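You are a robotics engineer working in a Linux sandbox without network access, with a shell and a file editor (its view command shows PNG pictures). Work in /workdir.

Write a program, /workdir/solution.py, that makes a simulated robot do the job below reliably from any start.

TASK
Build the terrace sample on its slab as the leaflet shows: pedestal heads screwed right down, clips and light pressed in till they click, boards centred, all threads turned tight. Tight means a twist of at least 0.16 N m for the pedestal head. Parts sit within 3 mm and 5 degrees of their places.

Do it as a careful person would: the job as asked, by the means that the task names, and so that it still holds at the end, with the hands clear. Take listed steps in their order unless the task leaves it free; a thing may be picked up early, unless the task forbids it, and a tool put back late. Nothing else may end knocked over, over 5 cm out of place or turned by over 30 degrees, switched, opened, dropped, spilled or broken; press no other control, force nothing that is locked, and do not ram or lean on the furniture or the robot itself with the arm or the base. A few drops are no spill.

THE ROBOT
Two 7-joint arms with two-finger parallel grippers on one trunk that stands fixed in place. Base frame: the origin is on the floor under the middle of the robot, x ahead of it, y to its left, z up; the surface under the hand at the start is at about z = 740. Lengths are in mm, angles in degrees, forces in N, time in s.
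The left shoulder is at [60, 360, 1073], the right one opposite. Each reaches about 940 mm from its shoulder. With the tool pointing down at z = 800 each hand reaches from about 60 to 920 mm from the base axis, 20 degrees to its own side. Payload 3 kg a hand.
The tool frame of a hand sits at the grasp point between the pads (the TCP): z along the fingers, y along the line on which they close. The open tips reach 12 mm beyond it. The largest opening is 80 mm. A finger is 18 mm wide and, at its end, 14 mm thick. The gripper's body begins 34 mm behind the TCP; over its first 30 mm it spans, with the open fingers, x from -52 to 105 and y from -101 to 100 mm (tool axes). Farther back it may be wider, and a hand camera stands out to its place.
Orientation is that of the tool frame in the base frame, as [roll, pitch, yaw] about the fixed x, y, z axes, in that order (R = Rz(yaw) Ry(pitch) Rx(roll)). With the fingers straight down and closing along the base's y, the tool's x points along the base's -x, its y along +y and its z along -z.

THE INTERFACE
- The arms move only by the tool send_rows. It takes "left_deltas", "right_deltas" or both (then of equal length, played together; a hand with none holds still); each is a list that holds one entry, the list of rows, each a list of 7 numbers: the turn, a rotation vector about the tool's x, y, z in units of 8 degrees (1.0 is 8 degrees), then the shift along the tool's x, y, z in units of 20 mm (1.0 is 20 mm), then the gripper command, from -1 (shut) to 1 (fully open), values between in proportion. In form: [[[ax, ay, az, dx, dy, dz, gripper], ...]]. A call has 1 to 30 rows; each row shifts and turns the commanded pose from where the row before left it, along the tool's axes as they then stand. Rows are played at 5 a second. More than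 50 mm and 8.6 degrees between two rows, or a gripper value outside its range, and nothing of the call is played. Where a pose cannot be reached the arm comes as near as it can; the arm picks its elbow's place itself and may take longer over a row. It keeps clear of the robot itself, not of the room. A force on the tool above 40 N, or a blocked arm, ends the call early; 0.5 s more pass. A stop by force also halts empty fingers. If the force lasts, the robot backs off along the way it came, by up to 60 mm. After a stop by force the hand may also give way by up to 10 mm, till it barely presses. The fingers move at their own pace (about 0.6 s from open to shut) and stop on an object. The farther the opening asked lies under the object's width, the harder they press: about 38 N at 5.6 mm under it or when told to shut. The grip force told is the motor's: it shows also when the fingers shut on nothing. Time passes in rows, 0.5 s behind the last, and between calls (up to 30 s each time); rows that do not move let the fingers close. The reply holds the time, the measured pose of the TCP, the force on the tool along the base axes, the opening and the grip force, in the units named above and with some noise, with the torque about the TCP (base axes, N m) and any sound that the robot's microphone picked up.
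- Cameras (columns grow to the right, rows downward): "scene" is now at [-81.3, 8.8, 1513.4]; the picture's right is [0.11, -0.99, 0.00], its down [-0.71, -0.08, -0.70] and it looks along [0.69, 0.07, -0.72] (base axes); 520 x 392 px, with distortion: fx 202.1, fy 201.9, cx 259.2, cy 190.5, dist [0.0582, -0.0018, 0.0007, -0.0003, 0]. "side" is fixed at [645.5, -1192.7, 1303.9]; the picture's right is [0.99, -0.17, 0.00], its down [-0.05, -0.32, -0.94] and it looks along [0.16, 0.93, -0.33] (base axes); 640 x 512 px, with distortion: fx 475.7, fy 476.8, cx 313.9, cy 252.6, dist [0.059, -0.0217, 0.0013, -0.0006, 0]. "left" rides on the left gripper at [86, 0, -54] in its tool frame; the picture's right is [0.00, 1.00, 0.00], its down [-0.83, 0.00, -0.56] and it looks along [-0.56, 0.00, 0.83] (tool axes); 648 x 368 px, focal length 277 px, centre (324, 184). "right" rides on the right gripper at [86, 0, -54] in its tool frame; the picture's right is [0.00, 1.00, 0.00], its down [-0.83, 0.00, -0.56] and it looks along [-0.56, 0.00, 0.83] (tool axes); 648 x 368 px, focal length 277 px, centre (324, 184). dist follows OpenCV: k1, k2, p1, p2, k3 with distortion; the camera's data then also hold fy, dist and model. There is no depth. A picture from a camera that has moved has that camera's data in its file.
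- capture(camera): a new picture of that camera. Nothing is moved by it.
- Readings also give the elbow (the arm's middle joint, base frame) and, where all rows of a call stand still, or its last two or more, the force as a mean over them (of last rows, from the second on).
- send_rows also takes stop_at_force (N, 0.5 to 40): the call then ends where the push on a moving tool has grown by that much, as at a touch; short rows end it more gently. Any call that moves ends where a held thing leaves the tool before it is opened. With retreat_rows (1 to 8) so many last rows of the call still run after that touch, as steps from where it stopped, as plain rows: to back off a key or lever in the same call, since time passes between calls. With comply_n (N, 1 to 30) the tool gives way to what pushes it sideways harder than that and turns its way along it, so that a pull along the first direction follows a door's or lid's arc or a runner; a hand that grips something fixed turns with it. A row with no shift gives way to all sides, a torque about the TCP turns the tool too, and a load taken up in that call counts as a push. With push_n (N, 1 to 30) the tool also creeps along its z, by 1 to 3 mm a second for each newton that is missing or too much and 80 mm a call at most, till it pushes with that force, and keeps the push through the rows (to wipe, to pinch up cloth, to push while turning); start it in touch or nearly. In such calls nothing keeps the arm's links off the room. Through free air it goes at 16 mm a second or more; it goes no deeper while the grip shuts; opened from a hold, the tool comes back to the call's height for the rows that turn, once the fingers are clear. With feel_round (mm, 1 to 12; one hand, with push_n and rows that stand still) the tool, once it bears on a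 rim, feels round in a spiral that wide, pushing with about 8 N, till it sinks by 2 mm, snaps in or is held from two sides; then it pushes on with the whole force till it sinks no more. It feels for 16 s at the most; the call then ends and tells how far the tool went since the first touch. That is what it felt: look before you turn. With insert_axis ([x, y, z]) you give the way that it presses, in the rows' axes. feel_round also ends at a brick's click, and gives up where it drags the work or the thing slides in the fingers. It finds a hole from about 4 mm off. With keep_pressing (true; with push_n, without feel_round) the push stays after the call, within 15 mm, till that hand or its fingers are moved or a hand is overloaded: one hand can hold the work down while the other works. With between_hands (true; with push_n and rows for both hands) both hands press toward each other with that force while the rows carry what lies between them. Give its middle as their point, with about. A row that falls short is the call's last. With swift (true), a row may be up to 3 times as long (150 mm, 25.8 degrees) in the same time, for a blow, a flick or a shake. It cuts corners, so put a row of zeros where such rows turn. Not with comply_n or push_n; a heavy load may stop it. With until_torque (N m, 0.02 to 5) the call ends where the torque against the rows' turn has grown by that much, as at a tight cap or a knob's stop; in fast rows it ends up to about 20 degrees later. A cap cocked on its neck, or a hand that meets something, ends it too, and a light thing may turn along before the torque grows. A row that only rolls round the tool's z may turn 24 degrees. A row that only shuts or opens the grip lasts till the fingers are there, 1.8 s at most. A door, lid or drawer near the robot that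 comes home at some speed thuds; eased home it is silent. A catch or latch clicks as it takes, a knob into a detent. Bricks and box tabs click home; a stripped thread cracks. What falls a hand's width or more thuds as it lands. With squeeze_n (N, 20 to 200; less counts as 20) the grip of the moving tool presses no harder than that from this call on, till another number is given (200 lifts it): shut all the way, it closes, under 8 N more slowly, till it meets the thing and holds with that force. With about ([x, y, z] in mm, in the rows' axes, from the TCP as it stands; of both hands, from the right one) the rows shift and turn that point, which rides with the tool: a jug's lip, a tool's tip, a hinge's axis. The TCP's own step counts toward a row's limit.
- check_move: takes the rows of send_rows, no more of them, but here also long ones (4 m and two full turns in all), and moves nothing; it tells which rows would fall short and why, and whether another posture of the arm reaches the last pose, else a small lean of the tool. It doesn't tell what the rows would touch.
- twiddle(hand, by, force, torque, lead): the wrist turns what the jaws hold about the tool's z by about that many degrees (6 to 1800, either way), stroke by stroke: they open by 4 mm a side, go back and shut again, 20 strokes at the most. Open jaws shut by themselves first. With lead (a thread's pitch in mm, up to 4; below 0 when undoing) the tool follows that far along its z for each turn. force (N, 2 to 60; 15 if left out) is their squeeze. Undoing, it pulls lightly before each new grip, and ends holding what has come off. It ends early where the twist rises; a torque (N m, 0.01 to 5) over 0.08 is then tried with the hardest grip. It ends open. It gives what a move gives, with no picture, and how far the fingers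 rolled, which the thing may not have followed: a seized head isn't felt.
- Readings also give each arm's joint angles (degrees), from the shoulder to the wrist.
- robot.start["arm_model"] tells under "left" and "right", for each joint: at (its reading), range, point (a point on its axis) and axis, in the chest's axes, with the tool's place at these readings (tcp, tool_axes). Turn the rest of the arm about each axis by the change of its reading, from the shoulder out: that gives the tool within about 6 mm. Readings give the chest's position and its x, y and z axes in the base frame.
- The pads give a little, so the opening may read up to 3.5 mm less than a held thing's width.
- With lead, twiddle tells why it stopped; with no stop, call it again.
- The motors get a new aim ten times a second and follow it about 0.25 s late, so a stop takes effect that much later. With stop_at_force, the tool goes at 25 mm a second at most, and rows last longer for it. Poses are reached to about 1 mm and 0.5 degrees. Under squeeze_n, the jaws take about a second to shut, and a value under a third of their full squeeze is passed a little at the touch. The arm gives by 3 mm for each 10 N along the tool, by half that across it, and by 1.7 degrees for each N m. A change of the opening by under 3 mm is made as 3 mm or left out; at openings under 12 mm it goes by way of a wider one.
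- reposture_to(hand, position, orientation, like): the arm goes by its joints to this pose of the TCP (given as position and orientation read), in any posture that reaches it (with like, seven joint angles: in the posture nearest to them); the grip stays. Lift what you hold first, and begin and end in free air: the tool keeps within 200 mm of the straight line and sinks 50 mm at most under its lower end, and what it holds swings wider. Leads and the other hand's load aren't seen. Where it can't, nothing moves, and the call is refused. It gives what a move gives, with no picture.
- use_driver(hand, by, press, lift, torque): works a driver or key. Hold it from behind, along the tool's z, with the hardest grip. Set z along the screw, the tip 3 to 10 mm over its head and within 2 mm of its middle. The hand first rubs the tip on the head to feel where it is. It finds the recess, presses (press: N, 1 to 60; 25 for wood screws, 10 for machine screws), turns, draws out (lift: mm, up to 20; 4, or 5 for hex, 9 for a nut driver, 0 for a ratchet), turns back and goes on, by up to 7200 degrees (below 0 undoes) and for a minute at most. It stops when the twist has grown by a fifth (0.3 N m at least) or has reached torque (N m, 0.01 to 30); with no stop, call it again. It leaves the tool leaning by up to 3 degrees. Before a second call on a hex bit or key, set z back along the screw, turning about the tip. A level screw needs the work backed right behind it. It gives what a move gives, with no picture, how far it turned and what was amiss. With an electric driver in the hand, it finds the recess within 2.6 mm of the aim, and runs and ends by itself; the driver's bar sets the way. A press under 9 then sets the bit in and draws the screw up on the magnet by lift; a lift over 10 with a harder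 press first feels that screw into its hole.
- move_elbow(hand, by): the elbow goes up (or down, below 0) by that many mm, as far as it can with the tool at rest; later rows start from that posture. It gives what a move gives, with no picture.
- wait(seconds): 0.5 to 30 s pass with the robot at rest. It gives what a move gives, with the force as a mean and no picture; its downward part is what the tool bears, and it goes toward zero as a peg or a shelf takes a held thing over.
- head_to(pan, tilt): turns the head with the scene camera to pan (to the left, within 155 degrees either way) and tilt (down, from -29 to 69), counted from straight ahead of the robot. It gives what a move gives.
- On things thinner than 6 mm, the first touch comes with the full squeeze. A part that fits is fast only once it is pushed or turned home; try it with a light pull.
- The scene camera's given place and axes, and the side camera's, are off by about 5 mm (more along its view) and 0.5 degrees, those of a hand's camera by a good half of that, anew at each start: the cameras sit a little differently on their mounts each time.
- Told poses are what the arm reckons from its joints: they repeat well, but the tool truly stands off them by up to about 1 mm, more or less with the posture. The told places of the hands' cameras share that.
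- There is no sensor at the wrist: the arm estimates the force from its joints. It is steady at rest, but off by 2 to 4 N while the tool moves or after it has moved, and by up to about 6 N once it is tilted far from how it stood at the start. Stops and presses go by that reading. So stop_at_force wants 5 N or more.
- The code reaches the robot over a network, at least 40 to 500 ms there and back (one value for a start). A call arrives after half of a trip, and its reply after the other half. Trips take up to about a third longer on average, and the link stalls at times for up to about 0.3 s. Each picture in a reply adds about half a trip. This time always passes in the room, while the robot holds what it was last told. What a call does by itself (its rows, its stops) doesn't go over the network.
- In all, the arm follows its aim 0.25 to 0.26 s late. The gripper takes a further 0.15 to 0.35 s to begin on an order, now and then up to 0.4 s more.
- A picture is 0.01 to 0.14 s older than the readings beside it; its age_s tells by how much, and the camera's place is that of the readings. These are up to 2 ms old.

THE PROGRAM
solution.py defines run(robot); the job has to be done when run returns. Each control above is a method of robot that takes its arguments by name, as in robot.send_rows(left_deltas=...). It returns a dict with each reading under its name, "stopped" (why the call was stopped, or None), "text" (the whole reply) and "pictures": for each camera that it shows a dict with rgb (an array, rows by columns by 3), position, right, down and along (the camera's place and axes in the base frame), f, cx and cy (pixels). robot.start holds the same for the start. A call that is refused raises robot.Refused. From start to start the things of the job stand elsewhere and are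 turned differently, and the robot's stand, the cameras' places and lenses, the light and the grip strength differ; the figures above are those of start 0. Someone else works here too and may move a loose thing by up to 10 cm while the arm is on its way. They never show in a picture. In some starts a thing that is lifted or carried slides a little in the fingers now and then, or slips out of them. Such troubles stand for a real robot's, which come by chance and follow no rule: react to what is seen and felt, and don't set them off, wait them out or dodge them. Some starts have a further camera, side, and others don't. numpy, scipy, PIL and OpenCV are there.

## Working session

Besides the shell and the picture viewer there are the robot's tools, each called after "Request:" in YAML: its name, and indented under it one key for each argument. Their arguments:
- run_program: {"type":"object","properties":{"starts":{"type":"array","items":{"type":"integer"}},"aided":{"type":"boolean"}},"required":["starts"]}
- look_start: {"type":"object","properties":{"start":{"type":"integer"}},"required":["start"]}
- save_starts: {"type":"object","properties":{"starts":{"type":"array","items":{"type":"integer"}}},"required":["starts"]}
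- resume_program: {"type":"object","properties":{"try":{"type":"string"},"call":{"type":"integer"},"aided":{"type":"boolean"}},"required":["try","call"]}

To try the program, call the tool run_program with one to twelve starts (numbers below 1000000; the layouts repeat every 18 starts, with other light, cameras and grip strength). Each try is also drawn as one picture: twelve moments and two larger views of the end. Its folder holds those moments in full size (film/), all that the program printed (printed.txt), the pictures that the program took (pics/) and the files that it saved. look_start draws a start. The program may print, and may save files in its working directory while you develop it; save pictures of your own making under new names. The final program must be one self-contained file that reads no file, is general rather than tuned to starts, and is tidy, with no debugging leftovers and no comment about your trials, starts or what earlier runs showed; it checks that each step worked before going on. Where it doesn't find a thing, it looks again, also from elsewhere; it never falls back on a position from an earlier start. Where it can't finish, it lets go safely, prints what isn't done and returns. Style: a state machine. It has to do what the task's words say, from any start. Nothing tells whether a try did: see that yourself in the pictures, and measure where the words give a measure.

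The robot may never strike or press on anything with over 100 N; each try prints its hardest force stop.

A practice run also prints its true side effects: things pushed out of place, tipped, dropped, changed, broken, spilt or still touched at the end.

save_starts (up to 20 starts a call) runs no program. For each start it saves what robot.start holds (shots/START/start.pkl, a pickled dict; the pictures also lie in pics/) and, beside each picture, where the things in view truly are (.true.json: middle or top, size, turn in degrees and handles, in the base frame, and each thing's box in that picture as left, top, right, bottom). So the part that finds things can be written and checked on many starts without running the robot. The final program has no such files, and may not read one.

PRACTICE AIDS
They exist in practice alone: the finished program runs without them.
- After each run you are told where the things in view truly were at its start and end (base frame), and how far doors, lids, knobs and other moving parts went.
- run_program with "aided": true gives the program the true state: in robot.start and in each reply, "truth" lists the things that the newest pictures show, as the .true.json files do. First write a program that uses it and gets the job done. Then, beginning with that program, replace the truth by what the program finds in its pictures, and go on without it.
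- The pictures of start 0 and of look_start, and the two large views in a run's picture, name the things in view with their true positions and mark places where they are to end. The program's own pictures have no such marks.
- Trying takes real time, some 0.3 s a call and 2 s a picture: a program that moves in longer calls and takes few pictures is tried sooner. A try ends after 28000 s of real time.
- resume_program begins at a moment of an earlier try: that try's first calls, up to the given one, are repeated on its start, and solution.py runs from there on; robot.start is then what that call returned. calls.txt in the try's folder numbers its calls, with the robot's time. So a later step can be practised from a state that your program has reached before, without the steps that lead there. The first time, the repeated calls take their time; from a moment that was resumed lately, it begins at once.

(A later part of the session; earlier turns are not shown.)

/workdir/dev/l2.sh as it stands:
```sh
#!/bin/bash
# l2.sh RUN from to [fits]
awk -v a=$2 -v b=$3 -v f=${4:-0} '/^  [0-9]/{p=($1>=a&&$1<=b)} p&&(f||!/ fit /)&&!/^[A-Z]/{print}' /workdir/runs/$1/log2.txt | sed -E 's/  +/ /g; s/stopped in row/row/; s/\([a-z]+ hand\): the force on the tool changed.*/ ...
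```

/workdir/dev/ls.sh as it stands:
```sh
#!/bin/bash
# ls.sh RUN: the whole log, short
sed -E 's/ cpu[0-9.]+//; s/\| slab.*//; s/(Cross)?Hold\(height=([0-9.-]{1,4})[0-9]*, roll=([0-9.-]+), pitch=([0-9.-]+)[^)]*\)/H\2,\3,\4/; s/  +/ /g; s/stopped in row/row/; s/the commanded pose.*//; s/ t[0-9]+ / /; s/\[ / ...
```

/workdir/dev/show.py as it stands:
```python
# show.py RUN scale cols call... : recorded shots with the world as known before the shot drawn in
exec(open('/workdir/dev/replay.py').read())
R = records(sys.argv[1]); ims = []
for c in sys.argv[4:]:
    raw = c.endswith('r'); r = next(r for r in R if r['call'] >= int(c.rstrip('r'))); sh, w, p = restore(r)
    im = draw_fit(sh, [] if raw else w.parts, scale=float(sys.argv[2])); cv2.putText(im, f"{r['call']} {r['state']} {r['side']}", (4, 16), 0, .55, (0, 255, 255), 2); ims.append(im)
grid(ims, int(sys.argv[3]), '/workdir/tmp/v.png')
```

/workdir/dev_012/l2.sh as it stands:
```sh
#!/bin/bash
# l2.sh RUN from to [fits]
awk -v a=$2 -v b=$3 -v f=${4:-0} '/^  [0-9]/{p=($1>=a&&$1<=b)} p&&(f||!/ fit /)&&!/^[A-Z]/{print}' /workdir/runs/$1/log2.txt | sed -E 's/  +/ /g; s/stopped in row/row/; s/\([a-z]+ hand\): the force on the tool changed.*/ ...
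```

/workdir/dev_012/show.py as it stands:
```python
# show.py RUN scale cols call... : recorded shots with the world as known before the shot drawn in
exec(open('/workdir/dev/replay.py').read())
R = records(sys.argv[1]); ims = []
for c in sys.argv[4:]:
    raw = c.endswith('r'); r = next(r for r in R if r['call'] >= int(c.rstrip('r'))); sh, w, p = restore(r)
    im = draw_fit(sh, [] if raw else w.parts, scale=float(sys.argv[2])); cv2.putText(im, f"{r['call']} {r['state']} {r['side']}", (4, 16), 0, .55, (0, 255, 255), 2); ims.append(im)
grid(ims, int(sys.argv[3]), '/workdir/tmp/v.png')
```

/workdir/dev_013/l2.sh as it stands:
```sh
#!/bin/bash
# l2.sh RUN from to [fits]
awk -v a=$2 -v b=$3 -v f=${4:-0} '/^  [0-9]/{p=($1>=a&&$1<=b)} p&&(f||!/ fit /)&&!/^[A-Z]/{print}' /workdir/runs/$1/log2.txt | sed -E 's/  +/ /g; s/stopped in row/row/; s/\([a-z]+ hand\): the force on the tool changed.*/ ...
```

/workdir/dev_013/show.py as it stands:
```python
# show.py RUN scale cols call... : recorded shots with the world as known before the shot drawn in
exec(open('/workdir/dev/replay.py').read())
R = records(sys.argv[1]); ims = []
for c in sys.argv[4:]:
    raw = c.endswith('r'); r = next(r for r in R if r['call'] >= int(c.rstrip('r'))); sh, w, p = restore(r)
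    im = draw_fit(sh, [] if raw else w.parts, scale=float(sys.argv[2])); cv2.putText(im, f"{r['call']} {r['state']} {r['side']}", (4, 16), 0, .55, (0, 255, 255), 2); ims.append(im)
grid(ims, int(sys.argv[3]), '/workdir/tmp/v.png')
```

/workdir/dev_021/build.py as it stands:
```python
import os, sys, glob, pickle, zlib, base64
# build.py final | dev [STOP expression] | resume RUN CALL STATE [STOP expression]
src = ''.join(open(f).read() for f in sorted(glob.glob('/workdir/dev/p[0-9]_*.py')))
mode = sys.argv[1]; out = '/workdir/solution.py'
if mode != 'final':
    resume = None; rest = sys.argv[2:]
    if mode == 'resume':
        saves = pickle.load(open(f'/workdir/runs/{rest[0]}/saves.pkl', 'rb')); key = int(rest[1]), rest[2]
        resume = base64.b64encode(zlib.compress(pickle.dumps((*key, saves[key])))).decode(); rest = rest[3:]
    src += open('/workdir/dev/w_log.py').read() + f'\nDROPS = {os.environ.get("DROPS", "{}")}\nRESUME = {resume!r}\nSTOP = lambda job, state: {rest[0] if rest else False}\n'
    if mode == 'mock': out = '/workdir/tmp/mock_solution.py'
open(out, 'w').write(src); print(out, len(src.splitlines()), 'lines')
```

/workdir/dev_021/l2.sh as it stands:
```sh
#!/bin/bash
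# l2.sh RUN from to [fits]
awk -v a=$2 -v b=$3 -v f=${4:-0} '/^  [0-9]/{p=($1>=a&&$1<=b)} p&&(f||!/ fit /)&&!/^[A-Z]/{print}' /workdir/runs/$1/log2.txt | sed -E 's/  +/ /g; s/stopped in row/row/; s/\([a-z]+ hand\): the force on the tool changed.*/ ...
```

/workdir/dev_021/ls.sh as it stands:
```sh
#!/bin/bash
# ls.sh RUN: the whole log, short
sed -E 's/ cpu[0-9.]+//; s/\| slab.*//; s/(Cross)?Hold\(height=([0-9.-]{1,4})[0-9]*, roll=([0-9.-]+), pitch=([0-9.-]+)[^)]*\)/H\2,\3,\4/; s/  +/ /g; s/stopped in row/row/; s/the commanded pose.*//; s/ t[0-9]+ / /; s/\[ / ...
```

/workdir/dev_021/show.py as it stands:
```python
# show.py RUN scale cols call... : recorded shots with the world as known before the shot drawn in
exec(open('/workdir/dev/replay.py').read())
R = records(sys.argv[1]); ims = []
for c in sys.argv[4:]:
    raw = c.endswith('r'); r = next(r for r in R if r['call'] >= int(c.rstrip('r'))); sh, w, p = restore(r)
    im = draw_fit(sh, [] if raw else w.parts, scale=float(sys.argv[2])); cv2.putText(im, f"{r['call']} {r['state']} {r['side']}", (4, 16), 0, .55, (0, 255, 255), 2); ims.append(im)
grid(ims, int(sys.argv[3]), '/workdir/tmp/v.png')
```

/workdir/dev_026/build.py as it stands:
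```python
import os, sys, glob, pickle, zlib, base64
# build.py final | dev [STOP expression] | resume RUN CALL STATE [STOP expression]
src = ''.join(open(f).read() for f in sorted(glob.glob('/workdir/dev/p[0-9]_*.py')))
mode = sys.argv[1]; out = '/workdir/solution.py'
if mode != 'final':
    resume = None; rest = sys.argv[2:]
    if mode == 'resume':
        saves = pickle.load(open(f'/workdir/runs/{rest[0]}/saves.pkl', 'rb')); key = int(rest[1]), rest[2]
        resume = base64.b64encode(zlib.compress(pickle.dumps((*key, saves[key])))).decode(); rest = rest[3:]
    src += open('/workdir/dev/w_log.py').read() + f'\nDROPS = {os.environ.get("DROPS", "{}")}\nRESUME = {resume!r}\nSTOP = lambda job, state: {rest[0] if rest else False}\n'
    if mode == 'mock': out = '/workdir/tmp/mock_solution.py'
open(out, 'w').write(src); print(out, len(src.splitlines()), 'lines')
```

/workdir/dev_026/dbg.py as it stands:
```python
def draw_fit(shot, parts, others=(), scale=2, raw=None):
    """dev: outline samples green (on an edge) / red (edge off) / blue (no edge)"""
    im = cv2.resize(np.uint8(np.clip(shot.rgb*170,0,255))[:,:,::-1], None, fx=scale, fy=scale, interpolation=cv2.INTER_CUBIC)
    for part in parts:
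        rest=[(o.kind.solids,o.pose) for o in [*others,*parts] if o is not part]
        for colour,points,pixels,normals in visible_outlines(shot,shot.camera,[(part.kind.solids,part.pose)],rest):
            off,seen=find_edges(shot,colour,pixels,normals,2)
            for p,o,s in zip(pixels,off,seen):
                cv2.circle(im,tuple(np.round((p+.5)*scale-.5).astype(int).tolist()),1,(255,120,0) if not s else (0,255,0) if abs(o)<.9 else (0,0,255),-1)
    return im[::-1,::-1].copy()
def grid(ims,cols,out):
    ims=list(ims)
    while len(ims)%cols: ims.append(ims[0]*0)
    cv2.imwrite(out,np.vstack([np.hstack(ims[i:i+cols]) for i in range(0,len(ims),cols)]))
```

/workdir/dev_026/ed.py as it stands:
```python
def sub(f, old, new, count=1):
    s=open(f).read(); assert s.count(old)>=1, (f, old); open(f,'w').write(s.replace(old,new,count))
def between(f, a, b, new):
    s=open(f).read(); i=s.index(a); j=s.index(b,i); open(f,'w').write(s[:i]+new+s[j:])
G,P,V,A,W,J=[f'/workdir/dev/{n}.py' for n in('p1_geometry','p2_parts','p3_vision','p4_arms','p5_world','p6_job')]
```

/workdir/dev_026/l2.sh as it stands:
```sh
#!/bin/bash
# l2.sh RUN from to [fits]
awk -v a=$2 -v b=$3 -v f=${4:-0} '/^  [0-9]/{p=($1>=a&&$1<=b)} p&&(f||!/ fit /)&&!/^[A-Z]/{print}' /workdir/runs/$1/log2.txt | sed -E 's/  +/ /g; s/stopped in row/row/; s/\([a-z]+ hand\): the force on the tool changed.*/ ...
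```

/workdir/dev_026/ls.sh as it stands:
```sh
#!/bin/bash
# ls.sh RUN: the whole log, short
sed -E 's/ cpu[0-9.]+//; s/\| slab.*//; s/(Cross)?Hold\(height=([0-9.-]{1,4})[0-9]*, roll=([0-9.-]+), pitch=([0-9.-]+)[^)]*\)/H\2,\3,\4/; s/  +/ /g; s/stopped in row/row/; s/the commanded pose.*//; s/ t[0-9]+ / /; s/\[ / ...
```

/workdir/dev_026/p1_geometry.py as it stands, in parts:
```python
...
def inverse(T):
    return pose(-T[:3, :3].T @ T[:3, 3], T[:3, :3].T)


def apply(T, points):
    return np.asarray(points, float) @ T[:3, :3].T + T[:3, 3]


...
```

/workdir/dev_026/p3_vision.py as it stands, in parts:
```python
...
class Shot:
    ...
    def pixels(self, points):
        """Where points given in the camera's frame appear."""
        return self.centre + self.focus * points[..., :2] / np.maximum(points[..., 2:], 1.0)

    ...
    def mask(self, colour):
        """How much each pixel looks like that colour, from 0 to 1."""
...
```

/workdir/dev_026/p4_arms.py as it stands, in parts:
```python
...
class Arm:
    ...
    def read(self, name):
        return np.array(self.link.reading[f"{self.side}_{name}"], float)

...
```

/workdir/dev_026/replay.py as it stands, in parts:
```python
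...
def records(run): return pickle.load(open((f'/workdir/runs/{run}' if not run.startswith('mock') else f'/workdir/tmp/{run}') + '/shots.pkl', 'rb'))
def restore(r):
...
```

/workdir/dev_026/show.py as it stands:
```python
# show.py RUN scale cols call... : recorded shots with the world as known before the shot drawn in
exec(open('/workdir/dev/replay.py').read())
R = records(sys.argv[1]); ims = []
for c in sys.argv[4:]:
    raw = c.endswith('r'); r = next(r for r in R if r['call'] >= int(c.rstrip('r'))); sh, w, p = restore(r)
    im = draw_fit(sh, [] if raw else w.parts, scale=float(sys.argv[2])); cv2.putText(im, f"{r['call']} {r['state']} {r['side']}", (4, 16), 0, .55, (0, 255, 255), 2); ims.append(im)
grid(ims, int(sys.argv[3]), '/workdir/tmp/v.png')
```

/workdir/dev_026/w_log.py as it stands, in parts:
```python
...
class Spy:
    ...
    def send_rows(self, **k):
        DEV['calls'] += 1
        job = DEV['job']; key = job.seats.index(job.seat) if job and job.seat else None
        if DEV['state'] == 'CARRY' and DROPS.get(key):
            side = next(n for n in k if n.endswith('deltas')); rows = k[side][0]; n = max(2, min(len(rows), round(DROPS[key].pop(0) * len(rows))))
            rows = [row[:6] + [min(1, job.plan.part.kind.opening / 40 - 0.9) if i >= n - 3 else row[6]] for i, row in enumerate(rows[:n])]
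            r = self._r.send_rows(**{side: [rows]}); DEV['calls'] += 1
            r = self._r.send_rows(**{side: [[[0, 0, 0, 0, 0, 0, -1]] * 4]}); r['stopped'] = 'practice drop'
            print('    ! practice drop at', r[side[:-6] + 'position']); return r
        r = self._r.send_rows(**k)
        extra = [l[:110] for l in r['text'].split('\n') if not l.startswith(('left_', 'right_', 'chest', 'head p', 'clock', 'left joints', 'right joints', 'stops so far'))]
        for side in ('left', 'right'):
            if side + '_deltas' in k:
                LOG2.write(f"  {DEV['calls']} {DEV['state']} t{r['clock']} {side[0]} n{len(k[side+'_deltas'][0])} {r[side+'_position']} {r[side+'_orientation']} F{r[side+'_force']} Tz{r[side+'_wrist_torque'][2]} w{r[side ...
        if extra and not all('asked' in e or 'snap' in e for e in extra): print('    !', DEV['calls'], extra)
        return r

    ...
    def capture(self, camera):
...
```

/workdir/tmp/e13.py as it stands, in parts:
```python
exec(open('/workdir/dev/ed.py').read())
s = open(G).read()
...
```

```bash
cd /workdir && python3 dev/show.py 026_start121 1 2 473 481 488 494
```

```text
(no output)
```

View /workdir/tmp/v.png

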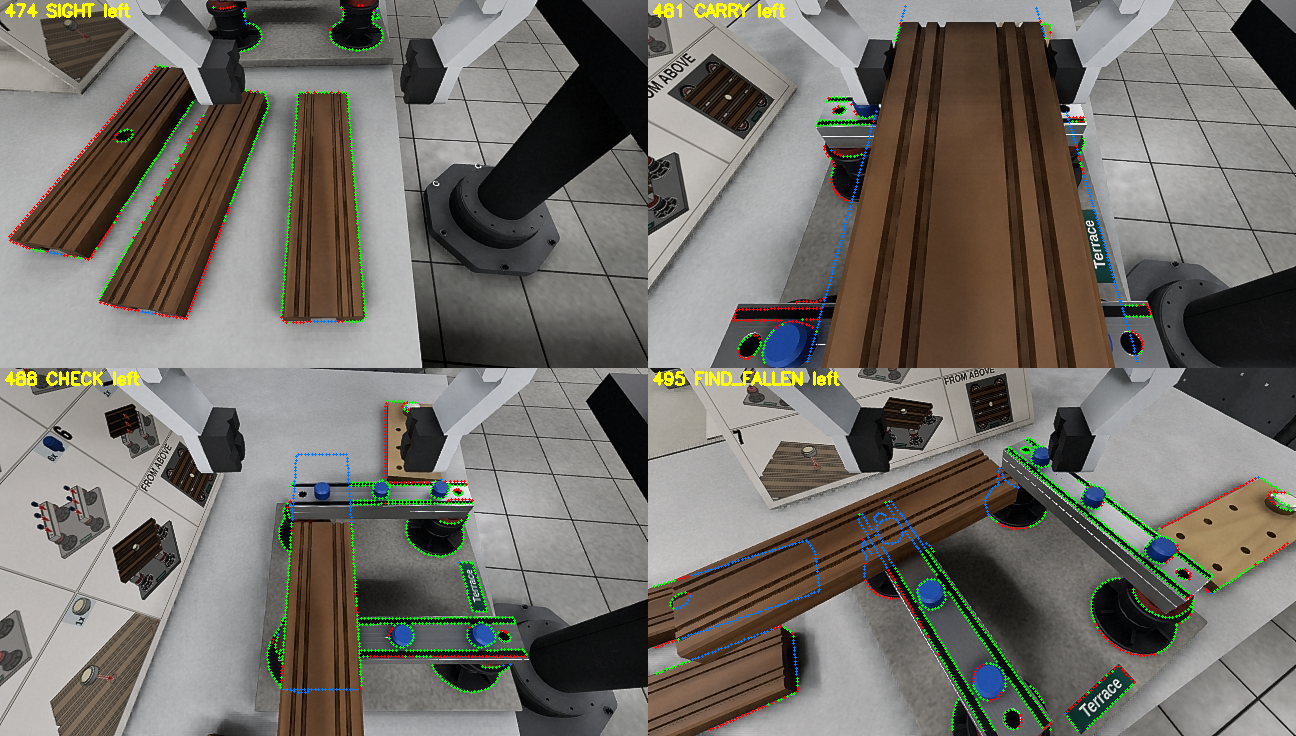

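```bash
cd /workdir && cat > solution.py <<'E'
import numpy as np
def run(robot):
    r = robot.capture(camera="left")
    print([t['centre'] for t in r['truth'] if 'teak' in t['name']], r['left_joint angles'], r['right_joint angles'])
E
```

```text
(no output)
```

Request:
resume_program:
  try: "026_start121"
  call: 476
  aided: true

```text
start 121: the program crashed; ended at 828 s after 1 calls; force stops 0; side effects: none; picture: runs/027_start121/film.png
truly, at the start (base frame, mm): pedestal slab middle [734.0, 69.0, 766.0], turned -84.0 degrees; joist pad middle [712.0, -292.0, 744.0], turned -94.0 degrees; joist pad middle [656.0, -386.0, 744.0], turned -123.0 degrees; joist pad middle [775.0, -284.0, 744.0], turned -89.0 degrees; joist pad middle [777.0, -356.0, 744.0], turned -112.0 degrees; aluminium joist middle [878.0, 374.0, 752.0], turned 0.0 degrees; aluminium joist middle [876.0, -267.0, 752.0], turned 16.0 degrees; reeded teak board middle [596.0, 398.0, 750.0], turned -85.0 degrees; drilled teak board middle [804.0, 363.0, 750.0], turned -95.0 degrees; reeded teak board middle [710.0, 401.0, 750.0], turned -94.0 degrees; pedestal head middle [717.0, -144.0, 766.0], turned -91.0 degrees; pedestal head middle [693.0, -219.0, 766.0], turned -92.0 degrees; pedestal head middle [788.0, -140.0, 766.0], turned -89.0 degrees; pedestal head middle [785.0, -213.0, 766.0], turned -90.0 degrees; board clip middle [580.0, -142.0, 754.0], turned -91.0 degrees; board clip middle [579.0, -190.0, 754.0], turned -91.0 degrees
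truly, at the end (base frame, mm): pedestal slab middle [664.0, 69.0, 766.0], turned -84.0 degrees; joist pad middle [567.0, 138.0, 807.0], turned -58.0 degrees; joist pad middle [742.0, 157.0, 807.0], turned -102.0 degrees; joist pad middle [759.0, -2.0, 807.0], turned -68.0 degrees; joist pad middle [584.0, -21.0, 807.0], turned -124.0 degrees; aluminium joist middle [672.0, -10.0, 823.0], turned 96.0 degrees; aluminium joist middle [654.0, 149.0, 823.0], turned 96.0 degrees; reeded teak board middle [591.0, 494.0, 750.0], turned -85.0 degrees; drilled teak board middle [804.0, 363.0, 750.0], turned -95.0 degrees; reeded teak board middle [710.0, 401.0, 750.0], turned -94.0 degrees; pedestal head middle [743.0, 158.0, 804.0], turned -68.0 degrees; pedestal head middle [760.0, -1.0, 804.0], turned -53.0 degrees; pedestal head middle [585.0, -20.0, 804.0], turned -53.0 degrees; pedestal head middle [568.0, 139.0, 804.0], turned -50.0 degrees; board clip middle [720.0, 156.0, 837.0], turned -70.0 degrees; board clip middle [654.0, 149.0, 837.0], turned -69.0 degrees
Traceback (most recent call last):
  File "solution.py", line 4, in run
    print([t['centre'] for t in r['truth'] if 'teak' in t['name']], r['left_joint angles'], r['right_joint angles'])
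                                                                    ~^^^^^^^^^^^^^^^^^^^^^
KeyError: 'left_joint angles'
```

```bash
cd /workdir && cat > solution.py <<'E'
import numpy as np, time
def show(tag, r):
    print(tag, r['clock'], r['left_position'], r['left_orientation'], r['left_joint angles'], r['left_elbow'], r['left_width'], r.get('stopped'))
def run(robot):
    r = robot.start; show('start', r); print(r['right_joint angles'], r['right_position'])
    for by in (40, 80):
        try:
            r = robot.move_elbow(hand='left', by=by); show('elbow', r); print(r['text'][:200])
        except robot.Refused as e: print('refused', e)
    try:
        r = robot.reposture_to(hand='left', position=r['left_position'], orientation=r['left_orientation'], like=[25, 20, 0, 100, 0, 60, 0]); show('reposture', r); print(r['text'][:300])
    except robot.Refused as e: print('refused', e)
E
```

```text
(no output)
```

Request:
resume_program:
  try: "026_start119"
  call: 483
  aided: true

```text
start 119: the program ran to its end; ended at 804 s after 3 calls; force stops 0; side effects: terrace board0 is still touched; picture: runs/028_start119/film.png
truly, at the start (base frame, mm): pedestal slab middle [744.0, 54.0, 766.0], turned -93.0 degrees; joist pad middle [696.0, -276.0, 744.0], turned -91.0 degrees; joist pad middle [643.0, -363.0, 744.0], turned -100.0 degrees; joist pad middle [715.0, -336.0, 744.0], turned -93.0 degrees; joist pad middle [782.0, -392.0, 744.0], turned -102.0 degrees; aluminium joist middle [852.0, 416.0, 752.0], turned -9.0 degrees; aluminium joist middle [855.0, -253.0, 752.0], turned 4.0 degrees; reeded teak board middle [570.0, 384.0, 750.0], turned -90.0 degrees; drilled teak board middle [763.0, 349.0, 750.0], turned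 -90.0 degrees; reeded teak board middle [661.0, 358.0, 750.0], turned -96.0 degrees; pedestal head middle [690.0, -134.0, 766.0], turned -99.0 degrees; pedestal head middle [709.0, -211.0, 766.0], turned -87.0 degrees; pedestal head middle [780.0, -143.0, 766.0], turned -84.0 degrees; pedestal head middle [785.0, -213.0, 766.0], turned -90.0 degrees; board clip middle [574.0, -135.0, 754.0], turned -96.0 degrees; board clip middle [569.0, -182.0, 754.0], turned -96.0 degrees
truly, at the end (base frame, mm): pedestal slab middle [689.0, 54.0, 766.0], turned -94.0 degrees; joist pad middle [607.0, 139.0, 807.0], turned -95.0 degrees; joist pad middle [782.0, 128.0, 807.0], turned -29.0 degrees; joist pad middle [596.0, -21.0, 807.0], turned -52.0 degrees; joist pad middle [772.0, -32.0, 807.0], turned -70.0 degrees; aluminium joist middle [695.0, 133.0, 823.0], turned 86.0 degrees; aluminium joist middle [684.0, -27.0, 823.0], turned -94.0 degrees; reeded teak board middle [675.0, 55.0, 918.0], turned -94.0 degrees; drilled teak board middle [763.0, 349.0, 750.0], turned -90.0 degrees; reeded teak board middle [661.0, 358.0, 750.0], turned -96.0 degrees; pedestal head middle [782.0, 128.0, 804.0], turned -65.0 degrees; pedestal head middle [772.0, -32.0, 804.0], turned -57.0 degrees; pedestal head middle [597.0, -21.0, 804.0], turned -49.0 degrees; board clip middle [761.0, 129.0, 837.0], turned -70.0 degrees; board clip middle [684.0, -27.0, 837.0], turned -85.0 degrees; board clip middle [695.0, 133.0, 837.0], turned -55.0 degrees
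start 801.7 [675.4, 54.2, 928.2] [-179.9, 0.3, 86.2] [160.9, -51.9, -119.6, 90.5, -47.9, 66.6, -41.9] [342.0, 382.0, 1236.0] 57.7 None
[22.4, -24.1, -39.5, 149.5, -20.1, 50.8, -2.2] [450.8, -480.2, 1001.1]
elbow 802.7 [675.2, 54.6, 928.4] [-179.9, 0.3, 86.2] [162.1, -50.1, -121.9, 90.8, -45.5, 65.3, -42.9] [339.1, 377.0, 1242.0] 57.7 None
clock: 802.7
left_position: [675.2, 54.6, 928.4]
left_orientation: [-179.9, 0.3, 86.2]
left_force: [-0.6, 1.2, -3.3]
left_wrist_torque: [-0.19, -0.05, 0.12]
left_width: 57.7
left_grasp_force: 35.9
lef
elbow 803.6 [675.2, 54.5, 928.4] [-179.9, 0.3, 86.2] [163.4, -48.5, -124.2, 91.0, -43.2, 64.2, -44.0] [335.8, 371.0, 1247.1] 57.7 None
clock: 803.6
left_position: [675.2, 54.5, 928.4]
left_orientation: [-179.9, 0.3, 86.2]
left_force: [-0.2, 1.4, -1.6]
left_wrist_torque: [-0.17, -0.01, 0.16]
left_width: 57.7
left_grasp_force: 36.2
lef
refused it found no way there; nothing moved
```

```bash
cd /workdir && python3 - <<'E'
exec(open('/workdir/dev/ed.py').read())
f='/workdir/dev/w_log.py'
sub(f, """ w{r[side+'_width']} {extra or ''}\\n")""", """ w{r[side+'_width']} J{[round(a) for a in r[side+'_joint angles']]} {extra or ''}\\n")""")
E
grep -n "joint\|def \|class " dev/mock.py | head -40; python3 dev/build.py resume 026_start119 451 CHOOSE "state is State.LOWER"
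```

```text
10:class Mock:
11:    class Refused(Exception): pass
12:    def __init__(s, k):
24:        class L: reading = s.r
27:    def floor(s, p):
35:    def send_rows(s, stop_at_force=None, until_torque=None, squeeze_n=None, **deltas):
91:    def wait(s, seconds):
94:    def capture(s, camera):
/workdir/solution.py 1896 lines
```

Request:
resume_program:
  try: "026_start119"
  call: 451
  aided: true

```text
start 119: the program ran to its end; ended at 807 s after 32 calls; force stops 0; side effects: terrace board0 is still touched; picture: runs/029_start119/film.png
truly, at the start (base frame, mm): pedestal slab middle [744.0, 54.0, 766.0], turned -93.0 degrees; joist pad middle [696.0, -276.0, 744.0], turned -91.0 degrees; joist pad middle [643.0, -363.0, 744.0], turned -100.0 degrees; joist pad middle [715.0, -336.0, 744.0], turned -93.0 degrees; joist pad middle [782.0, -392.0, 744.0], turned -102.0 degrees; aluminium joist middle [852.0, 416.0, 752.0], turned -9.0 degrees; aluminium joist middle [855.0, -253.0, 752.0], turned 4.0 degrees; reeded teak board middle [570.0, 384.0, 750.0], turned -90.0 degrees; drilled teak board middle [763.0, 349.0, 750.0], turned -90.0 degrees; reeded teak board middle [661.0, 358.0, 750.0], turned -96.0 degrees; pedestal head middle [690.0, -134.0, 766.0], turned -99.0 degrees; pedestal head middle [709.0, -211.0, 766.0], turned -87.0 degrees; pedestal head middle [780.0, -143.0, 766.0], turned -84.0 degrees; pedestal head middle [785.0, -213.0, 766.0], turned -90.0 degrees; board clip middle [574.0, -135.0, 754.0], turned -96.0 degrees; board clip middle [569.0, -182.0, 754.0], turned -96.0 degrees
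truly, at the end (base frame, mm): pedestal slab middle [689.0, 54.0, 766.0], turned -94.0 degrees; joist pad middle [607.0, 139.0, 807.0], turned -95.0 degrees; joist pad middle [782.0, 128.0, 807.0], turned -29.0 degrees; joist pad middle [596.0, -21.0, 807.0], turned -52.0 degrees; joist pad middle [772.0, -32.0, 807.0], turned -70.0 degrees; aluminium joist middle [695.0, 133.0, 823.0], turned 86.0 degrees; aluminium joist middle [684.0, -27.0, 823.0], turned -94.0 degrees; reeded teak board middle [676.0, 55.0, 916.0], turned -93.0 degrees; drilled teak board middle [763.0, 349.0, 750.0], turned -90.0 degrees; reeded teak board middle [661.0, 358.0, 750.0], turned -96.0 degrees; pedestal head middle [782.0, 128.0, 804.0], turned -65.0 degrees; pedestal head middle [772.0, -32.0, 804.0], turned -57.0 degrees; pedestal head middle [597.0, -21.0, 804.0], turned -49.0 degrees; board clip middle [761.0, 129.0, 837.0], turned -70.0 degrees; board clip middle [684.0, -27.0, 837.0], turned -85.0 degrees; board clip middle [695.0, 133.0, 837.0], turned -55.0 degrees
12 log lines; last: [481] t807 CARRY>LOWER cpu0.2 board [676.3  54.8 905.6] err [ 0.3 -0.2 -0. ] dyaw -0.4 tilt 0.2/0 inhand [ 0.1  0.2 20.1] [0.1 0.  0.3] | slab [689.6 
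CARRY: the board left the fingers
```

```bash
cd /workdir && dev/l2.sh 029_start119 451 490 | sed -E 's/ F\[[^]]*\] Tz\S+//'
```

```text
 452 SIGHT t746.9 r n11 [452.3, -479.3, 1001.3] [-179.8, 0.4, -179.8] w29.6 J[23, -24, -40, 149, -20, 51, -2] 
 453 SIGHT t750.8 l n13 [572.0, 443.8, 912.9] [179.9, -0.1, 89.8] w63.7 J[30, 11, -39, 133, 11, 38, -108] 
 455 GRASP t752.8 l n5 [570.9, 384.8, 783.6] [-180.0, -0.3, 89.8] w63.7 J[26, 29, -25, 132, 30, 24, -114] 
 456 GRASP t753.5 l n1 [570.8, 384.9, 783.6] [-180.0, -0.2, 89.8] w63.7 J[26, 29, -25, 132, 30, 24, -114] 
 457 GRASP t755.1 l n5 [570.8, 383.9, 760.8] [-180.0, -0.2, 89.9] w63.7 J[25, 33, -23, 131, 34, 22, -117] 
 458 GRASP t756.8 l n1 [570.6, 383.8, 760.5] [-180.0, -0.2, 89.9] w57.7 J[25, 33, -23, 131, 34, 22, -117] 
 459 GRASP t758.1 l n4 [571.1, 383.4, 781.1] [180.0, -0.2, 89.8] w57.7 J[27, 30, -25, 132, 31, 24, -115] 
 460 CARRY t759.2 l n14 [570.8, 383.3, 874.7] [179.9, -0.2, 89.8] w9.9 J[34, 16, -36, 135, 16, 33, -104] ['row 3 (left hand): the held thing left
 462 RECOVER t762.1 l n4 [570.5, 383.1, 925.3] [179.9, -0.2, 89.8] w0.0 J[36, 8, -38, 135, 8, 39, -98] 
 463 FIND_FALLEN t767.5 l n24 [566.9, 295.3, 953.1] [-180.0, 0.0, -92.4] w0.0 J[55, 5, -48, 134, 5, 43, 91] 
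 465 FIND_FALLEN t770.8 l n13 [482.5, 387.3, 953.2] [179.8, 0.0, 177.5] w0.0 J[53, -19, -58, 149, -24, 44, 12] 
 467 FIND_FALLEN t774.1 l n13 [574.5, 471.2, 952.8] [179.8, 0.2, 87.5] w0.0 J[90, -29, -100, 128, -36, 52, -79] 
 469 FIND_FALLEN t781.9 l n24 [561.7, 318.5, 928.7] [179.9, 0.1, -92.9] w0.0 J[128, -9, -124, 136, -12, 40, 100] 
 471 FIND_FALLEN t785.2 l n13 [504.7, 381.7, 929.3] [-179.9, 0.1, 177.1] w0.0 J[120, 7, -122, 147, 10, 37, -13] 
 473 FIND_FALLEN t788.5 l n13 [568.1, 438.2, 928.6] [180.0, 0.1, 87.1] w0.0 J[116, -11, -125, 134, -14, 41, -92] 
 475 SIGHT t795.2 l n3 [568.4, 444.8, 911.6] [-179.8, 0.2, 90.3] w63.7 J[119, -14, -129, 133, -17, 39, -87] 
 477 GRASP t797.8 l n5 [568.5, 384.7, 783.9] [180.0, 0.0, 90.7] w63.7 J[133, -34, -141, 131, -46, 29, -60] 
 478 GRASP t799.3 l n1 [568.3, 384.6, 782.6] [-179.9, 0.0, 90.7] w63.7 J[133, -34, -141, 131, -47, 29, -60] 
 479 GRASP t800.8 l n5 [568.4, 384.4, 760.2] [180.0, 0.0, 90.7] w63.7 J[133, -39, -142, 129, -53, 29, -56] 
 480 GRASP t802.2 l n1 [569.0, 384.4, 760.2] [180.0, 0.0, 90.7] w57.7 J[133, -39, -142, 129, -53, 29, -56] 
 481 GRASP t803.5 l n4 [568.5, 384.7, 779.8] [-179.9, 0.0, 90.7] w57.7 J[130, -36, -138, 130, -50, 31, -57] 
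 482 CARRY t807.0 l n14 [676.1, 54.7, 925.7] [179.9, -0.2, 86.9] w57.7 J[161, -52, -120, 90, -49, 67, -41] 
```

```bash
cd /workdir && dev/ls.sh 026_start120 | grep -B5 -A6 "^RELEASE"; n=$(grep -B1 "^RELEASE" runs/026_start120/log.txt | head -1 | awk '{print $2}'); dev/l2.sh 026_start120 $((n-7)) $((n+4)); grep -E "^\[(4[89]|5[0-9])[0-9]\].*(CARRY|LOWER)>" runs/026_start120/log.txt | cut -c1-170
```

```text
[350] CHECK>CHOOSE joist [671.1 -0.1 810.6] err [-0.9 0.9 -0.3] dyaw 0.4 tilt 0.0/0 
[352] CHOOSE>SIGHT seat10 left clip [640.8 -146.5 751.8] H2,0,0 turn 300 cost 0 
[352] SIGHT>GRASP clip [640.1 -146.8 751.7] err [46.1 -3.8 -0.3] tilt 0.0/0
[363] LOWER>PRESS off [-0.5 -0.5 0.8] F[-1. 0.3 -2. ]
 ! 374 ['row 1 (left hand): the force on the tool passed its limit at 40 N (the readings are from after the ']
RELEASE: the left arm was stopped: row 1 (left hand): the force on the tool passed its limit at 40 N (the readings are from after the stop); 
[376] CHECK>CHOOSE clip [739.8 156.6 834.1] err [145.8 299.6 82.1] tilt 0.0/0 
[378] CHOOSE>SIGHT seat11 left clip [592.3 -143.1 751.8] H2,0,0 turn 300 cost 0 
[378] SIGHT>GRASP clip [592. -143.2 751.7] err [-2. -0.2 -0.3] tilt 0.0/0
[387] LOWER>PRESS off [0.4 -0.6 1.1] F[-1.5 -0.1 -1.6]
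[397] CHECK>CHOOSE clip [673.6 157.6 834.1] err [-1.4 -0.4 -0.9] tilt 0.0/0 
[399] CHOOSE>SIGHT seat12 right clip [632.5 -242.5 751.8] H2,0,0 turn 30 cost 0 
 367 PRESS t693.0 l n1 [739.3, 157.1, 850.1] [180.0, 0.4, 148.8] F[0.0, -1.0, 3.9] Tz-0.04 w16.4 
 368 PRESS t693.8 l n1 [739.5, 157.0, 850.0] [180.0, 0.5, 148.8] F[-1.4, 0.5, 6.9] Tz-0.08 w16.4 
 369 PRESS t694.6 l n1 [740.0, 156.9, 850.0] [180.0, 0.5, 148.8] F[-2.5, 0.8, 10.7] Tz-0.07 w16.4 
 370 PRESS t695.5 l n1 [740.0, 156.9, 849.0] [179.9, 0.8, 148.7] F[-1.7, -0.5, 13.9] Tz-0.06 w16.4 
 371 PRESS t696.3 l n1 [739.9, 156.8, 847.8] [179.8, 0.9, 148.8] F[-1.2, 0.1, 13.7] Tz-0.04 w16.7 
 372 PRESS t697.1 l n1 [739.7, 157.2, 846.7] [179.9, 0.8, 148.8] F[-3.4, 1.5, 17.7] Tz-0.03 w16.7 ['heard: snap']
 373 PRESS t698.1 l n2 [739.8, 157.2, 846.9] [179.9, 0.5, 148.8] F[-1.8, -0.3, 0.1] Tz-0.02 w16.7 
 374 RELEASE t699.4 l n1 [739.6, 157.0, 846.8] [-180.0, 0.5, 148.8] F[-1.4, 0.9, -1.1] Tz-0.02 w29.8 ['row 1 (left hand): the force on the tool passed its limit at 40 N (
 376 RECOVER t702.4 l n4 [739.4, 156.9, 896.9] [179.9, 0.6, 148.8] F[0.2, -0.5, -2.6] Tz-0.15 w29.4 
 377 CHECK t703.9 l n4 [739.4, 157.7, 914.1] [-179.8, 0.0, 163.4] F[-0.2, 0.0, -2.9] Tz-0.13 w29.4 
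[494] t866 CARRY>LOWER cpu0.2 board [659.1  79.6 902.9] err [-0.9 -0.3 -1.7] dyaw -0.4 tilt 0.4/0 inhand [ 0.  -0.1 20. ] [-0.5  0.1  0.1] | slab [672.   78.1 739.1] err 
[496] t871 LOWER>RELEASE cpu0.0 off [-0.1 -0.3 -1.1] F[-0.3  1.3  2.9]
[510] t890 CARRY>LOWER cpu0.2 board [525.1  80.2 905. ] err [-0.8 -0.7 -1.6] dyaw -0.1 tilt 0.4/1 inhand [-0.1  0.  20.6] [-0.5 -0.1  0.1] | slab [671.7  77.8 738.9] err 
[512] t895 LOWER>RELEASE cpu0.0 off [-0.2  0.2 -0.8] F[0.4 0.2 1.5]
[527] t915 CARRY>LOWER cpu0.2 drilled board [590.5  79.2 904.4] err [-0.6 -1.7 -1.2] dyaw -0.4 tilt 0.4/0 inhand [-0.7 -0.3 25.2] [-0.  -0.  -0.1] | slab [671.4  77.7 739
[529] t920 LOWER>RELEASE cpu0.0 off [ 0.5 -0.6  7.6] F[-0.2 -1.2  0.7]
[544] t946 CARRY>LOWER cpu2.9 light [590.   20.6 969.7] (no truth) inhand [-0.8 -0.  14.5] [-0.2  0.4  0.3] | slab [672.3  79.8 739.5] err [-0.7  0.8 -0. ] dyaw 0.5 tilt 
[548] t951 LOWER>PRESS cpu0.0 off [ 0.4 -0.1 -0.2] F[-0.5 -0.5  1.2]
```

```bash
cd /workdir && cat dev/replay.py | head -40; cat > tmp/wood.py <<'E'
exec(open('/workdir/dev/replay.py').read())
import glob,os
for d in sorted(glob.glob('/workdir/runs/0[12][236]_start*')):
    run=os.path.basename(d)
    try: R=records(run)
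    except Exception as e: continue
    out=[]
    for r in R:
        if r['state']=='CARRY' and r['seat'] in (16,17,18) and r['part'] is not None:
            sh,w,p=restore(r)
            xs=np.array([x for x in range(-110,111,2) if abs(x)>12])
            line=apply(inverse(sh.camera)@p.pose,[(x,0,21) for x in xs]); u,v=np.rint(sh.pixels(line)).astype(int).T
            ins=(v>=0)&(v<368)&(line[:,2]>10)
            out.append((int(ins.sum()),int((sh.mask('wood')[v[ins],u[ins]]==0).sum())))
    print(run,out,end=' | ')
E
python3 tmp/wood.py
```

```text
"""helpers to replay recorded shots: exec this file"""
import glob, pickle, sys, time
exec(''.join(open(f).read() for f in sorted(glob.glob('/workdir/dev/p[1-5]_*.py'))) + open('/workdir/dev/dbg.py').read())
np.set_printoptions(precision=1, suppress=True, linewidth=200)
KINDS = {k.name: k for k in (SLAB, BORE, *LOOSE_KINDS)}
class Hand:
    pass
def records(run): return pickle.load(open((f'/workdir/runs/{run}' if not run.startswith('mock') else f'/workdir/tmp/{run}') + '/shots.pkl', 'rb'))
def restore(r):
    pic = dict(r['pic']); pic['rgb'] = cv2.imdecode(np.frombuffer(pic['rgb'], np.uint8), 1)
    sh = Shot(pic, r['mount']); sh.raw = pic['rgb']; sh.fingers = [([block(None, b[0], b[1], -b[2]) for b in gripper_boxes(r['width'])[:8]], r['tool'] @ pose(axes=DOWN))]
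    w = World(); w.table = r['table']; arm = Arm.__new__(Arm); arm.__class__ = type('A', (Arm,), dict(pose=r['tool']))
    for name, P, b in r['parts']:
        p = Part(KINDS[name], P); w.parts.append(p)
        if name == 'slab': w.slab = p
        if b: p.pass_to(arm if b == 'arm' else w.slab)
    return sh, w, (w.parts[r['part']] if r['part'] is not None else None)
def by_call(run, call): return next(r for r in records(run) if r['call'] >= call)
012_start14 [(49, 0)] | 012_start16 [] | 012_start4 [(48, 0), (47, 0), (49, 0), (54, 0)] | 012_start5 [(53, 0), (60, 0), (61, 0)] | 012_start7 [(48, 0), (49, 0), (46, 0), (48, 0), (49, 0), (54, 0), (55, 0), (58, 0), (48, 0), (48, 0), (54, 0)] | 012_start8 [(50, 0), (49, 0), (50, 0), (54, 0)] | 013_start10 [(54, 0), (53, 0), (61, 0)] | 013_start11 [(51, 0), (50, 0), (56, 0)] | 013_start12 [(53, 0), (52, 0), (57, 0)] | 013_start14 [(52, 0), (51, 0), (57, 0)] | 013_start15 [(49, 0), (47, 0), (53, 0)] | 013_start16 [(58, 0), (58, 0), (64, 0)] | 013_start17 [(53, 0), (54, 0), (60, 0)] | 013_start9 [(54, 0), (54, 0), (59, 0)] | 016_start9 [] | 022_start108 [(51, 0), (48, 0), (56, 0)] | 022_start109 [(50, 0), (50, 0), (57, 0)] | 022_start110 [(50, 0), (48, 0), (55, 0)] | 022_start111 [(45, 0), (44, 0), (52, 0)] | 022_start112 [(47, 0), (46, 0), (50, 0)] | 022_start113 [(49, 0), (47, 0), (54, 0)] | 022_start114 [(52, 0), (51, 0), (57, 0)] | 022_start115 [(52, 0), (51, 0), (58, 0)] | 023_start9 [] | 026_start116 [(53, 0), (51, 0), (58, 0)] | 026_start117 [(55, 0), (55, 0), (60, 0)] | 026_start118 [(50, 0), (49, 0), (54, 0)] | 026_start119 [(50, 0), (50, 0), (50, 0), (50, 0), (54, 0), (60, 0), (60, 0), (44, 0), (44, 0), (44, 0), (49, 0), (49, 0), (49, 0)] | 026_start120 [(50, 0), (50, 0), (56, 0)] | 026_start121 [(55, 10)] | 026_start122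 [(50, 0), (49, 0), (54, 0)] | 026_start123 [(52, 0)] | 026_start124 [(47, 1), (47, 0), (52, 0)] | 026_start125 [(52, 0), (54, 0), (61, 0)] | 
```

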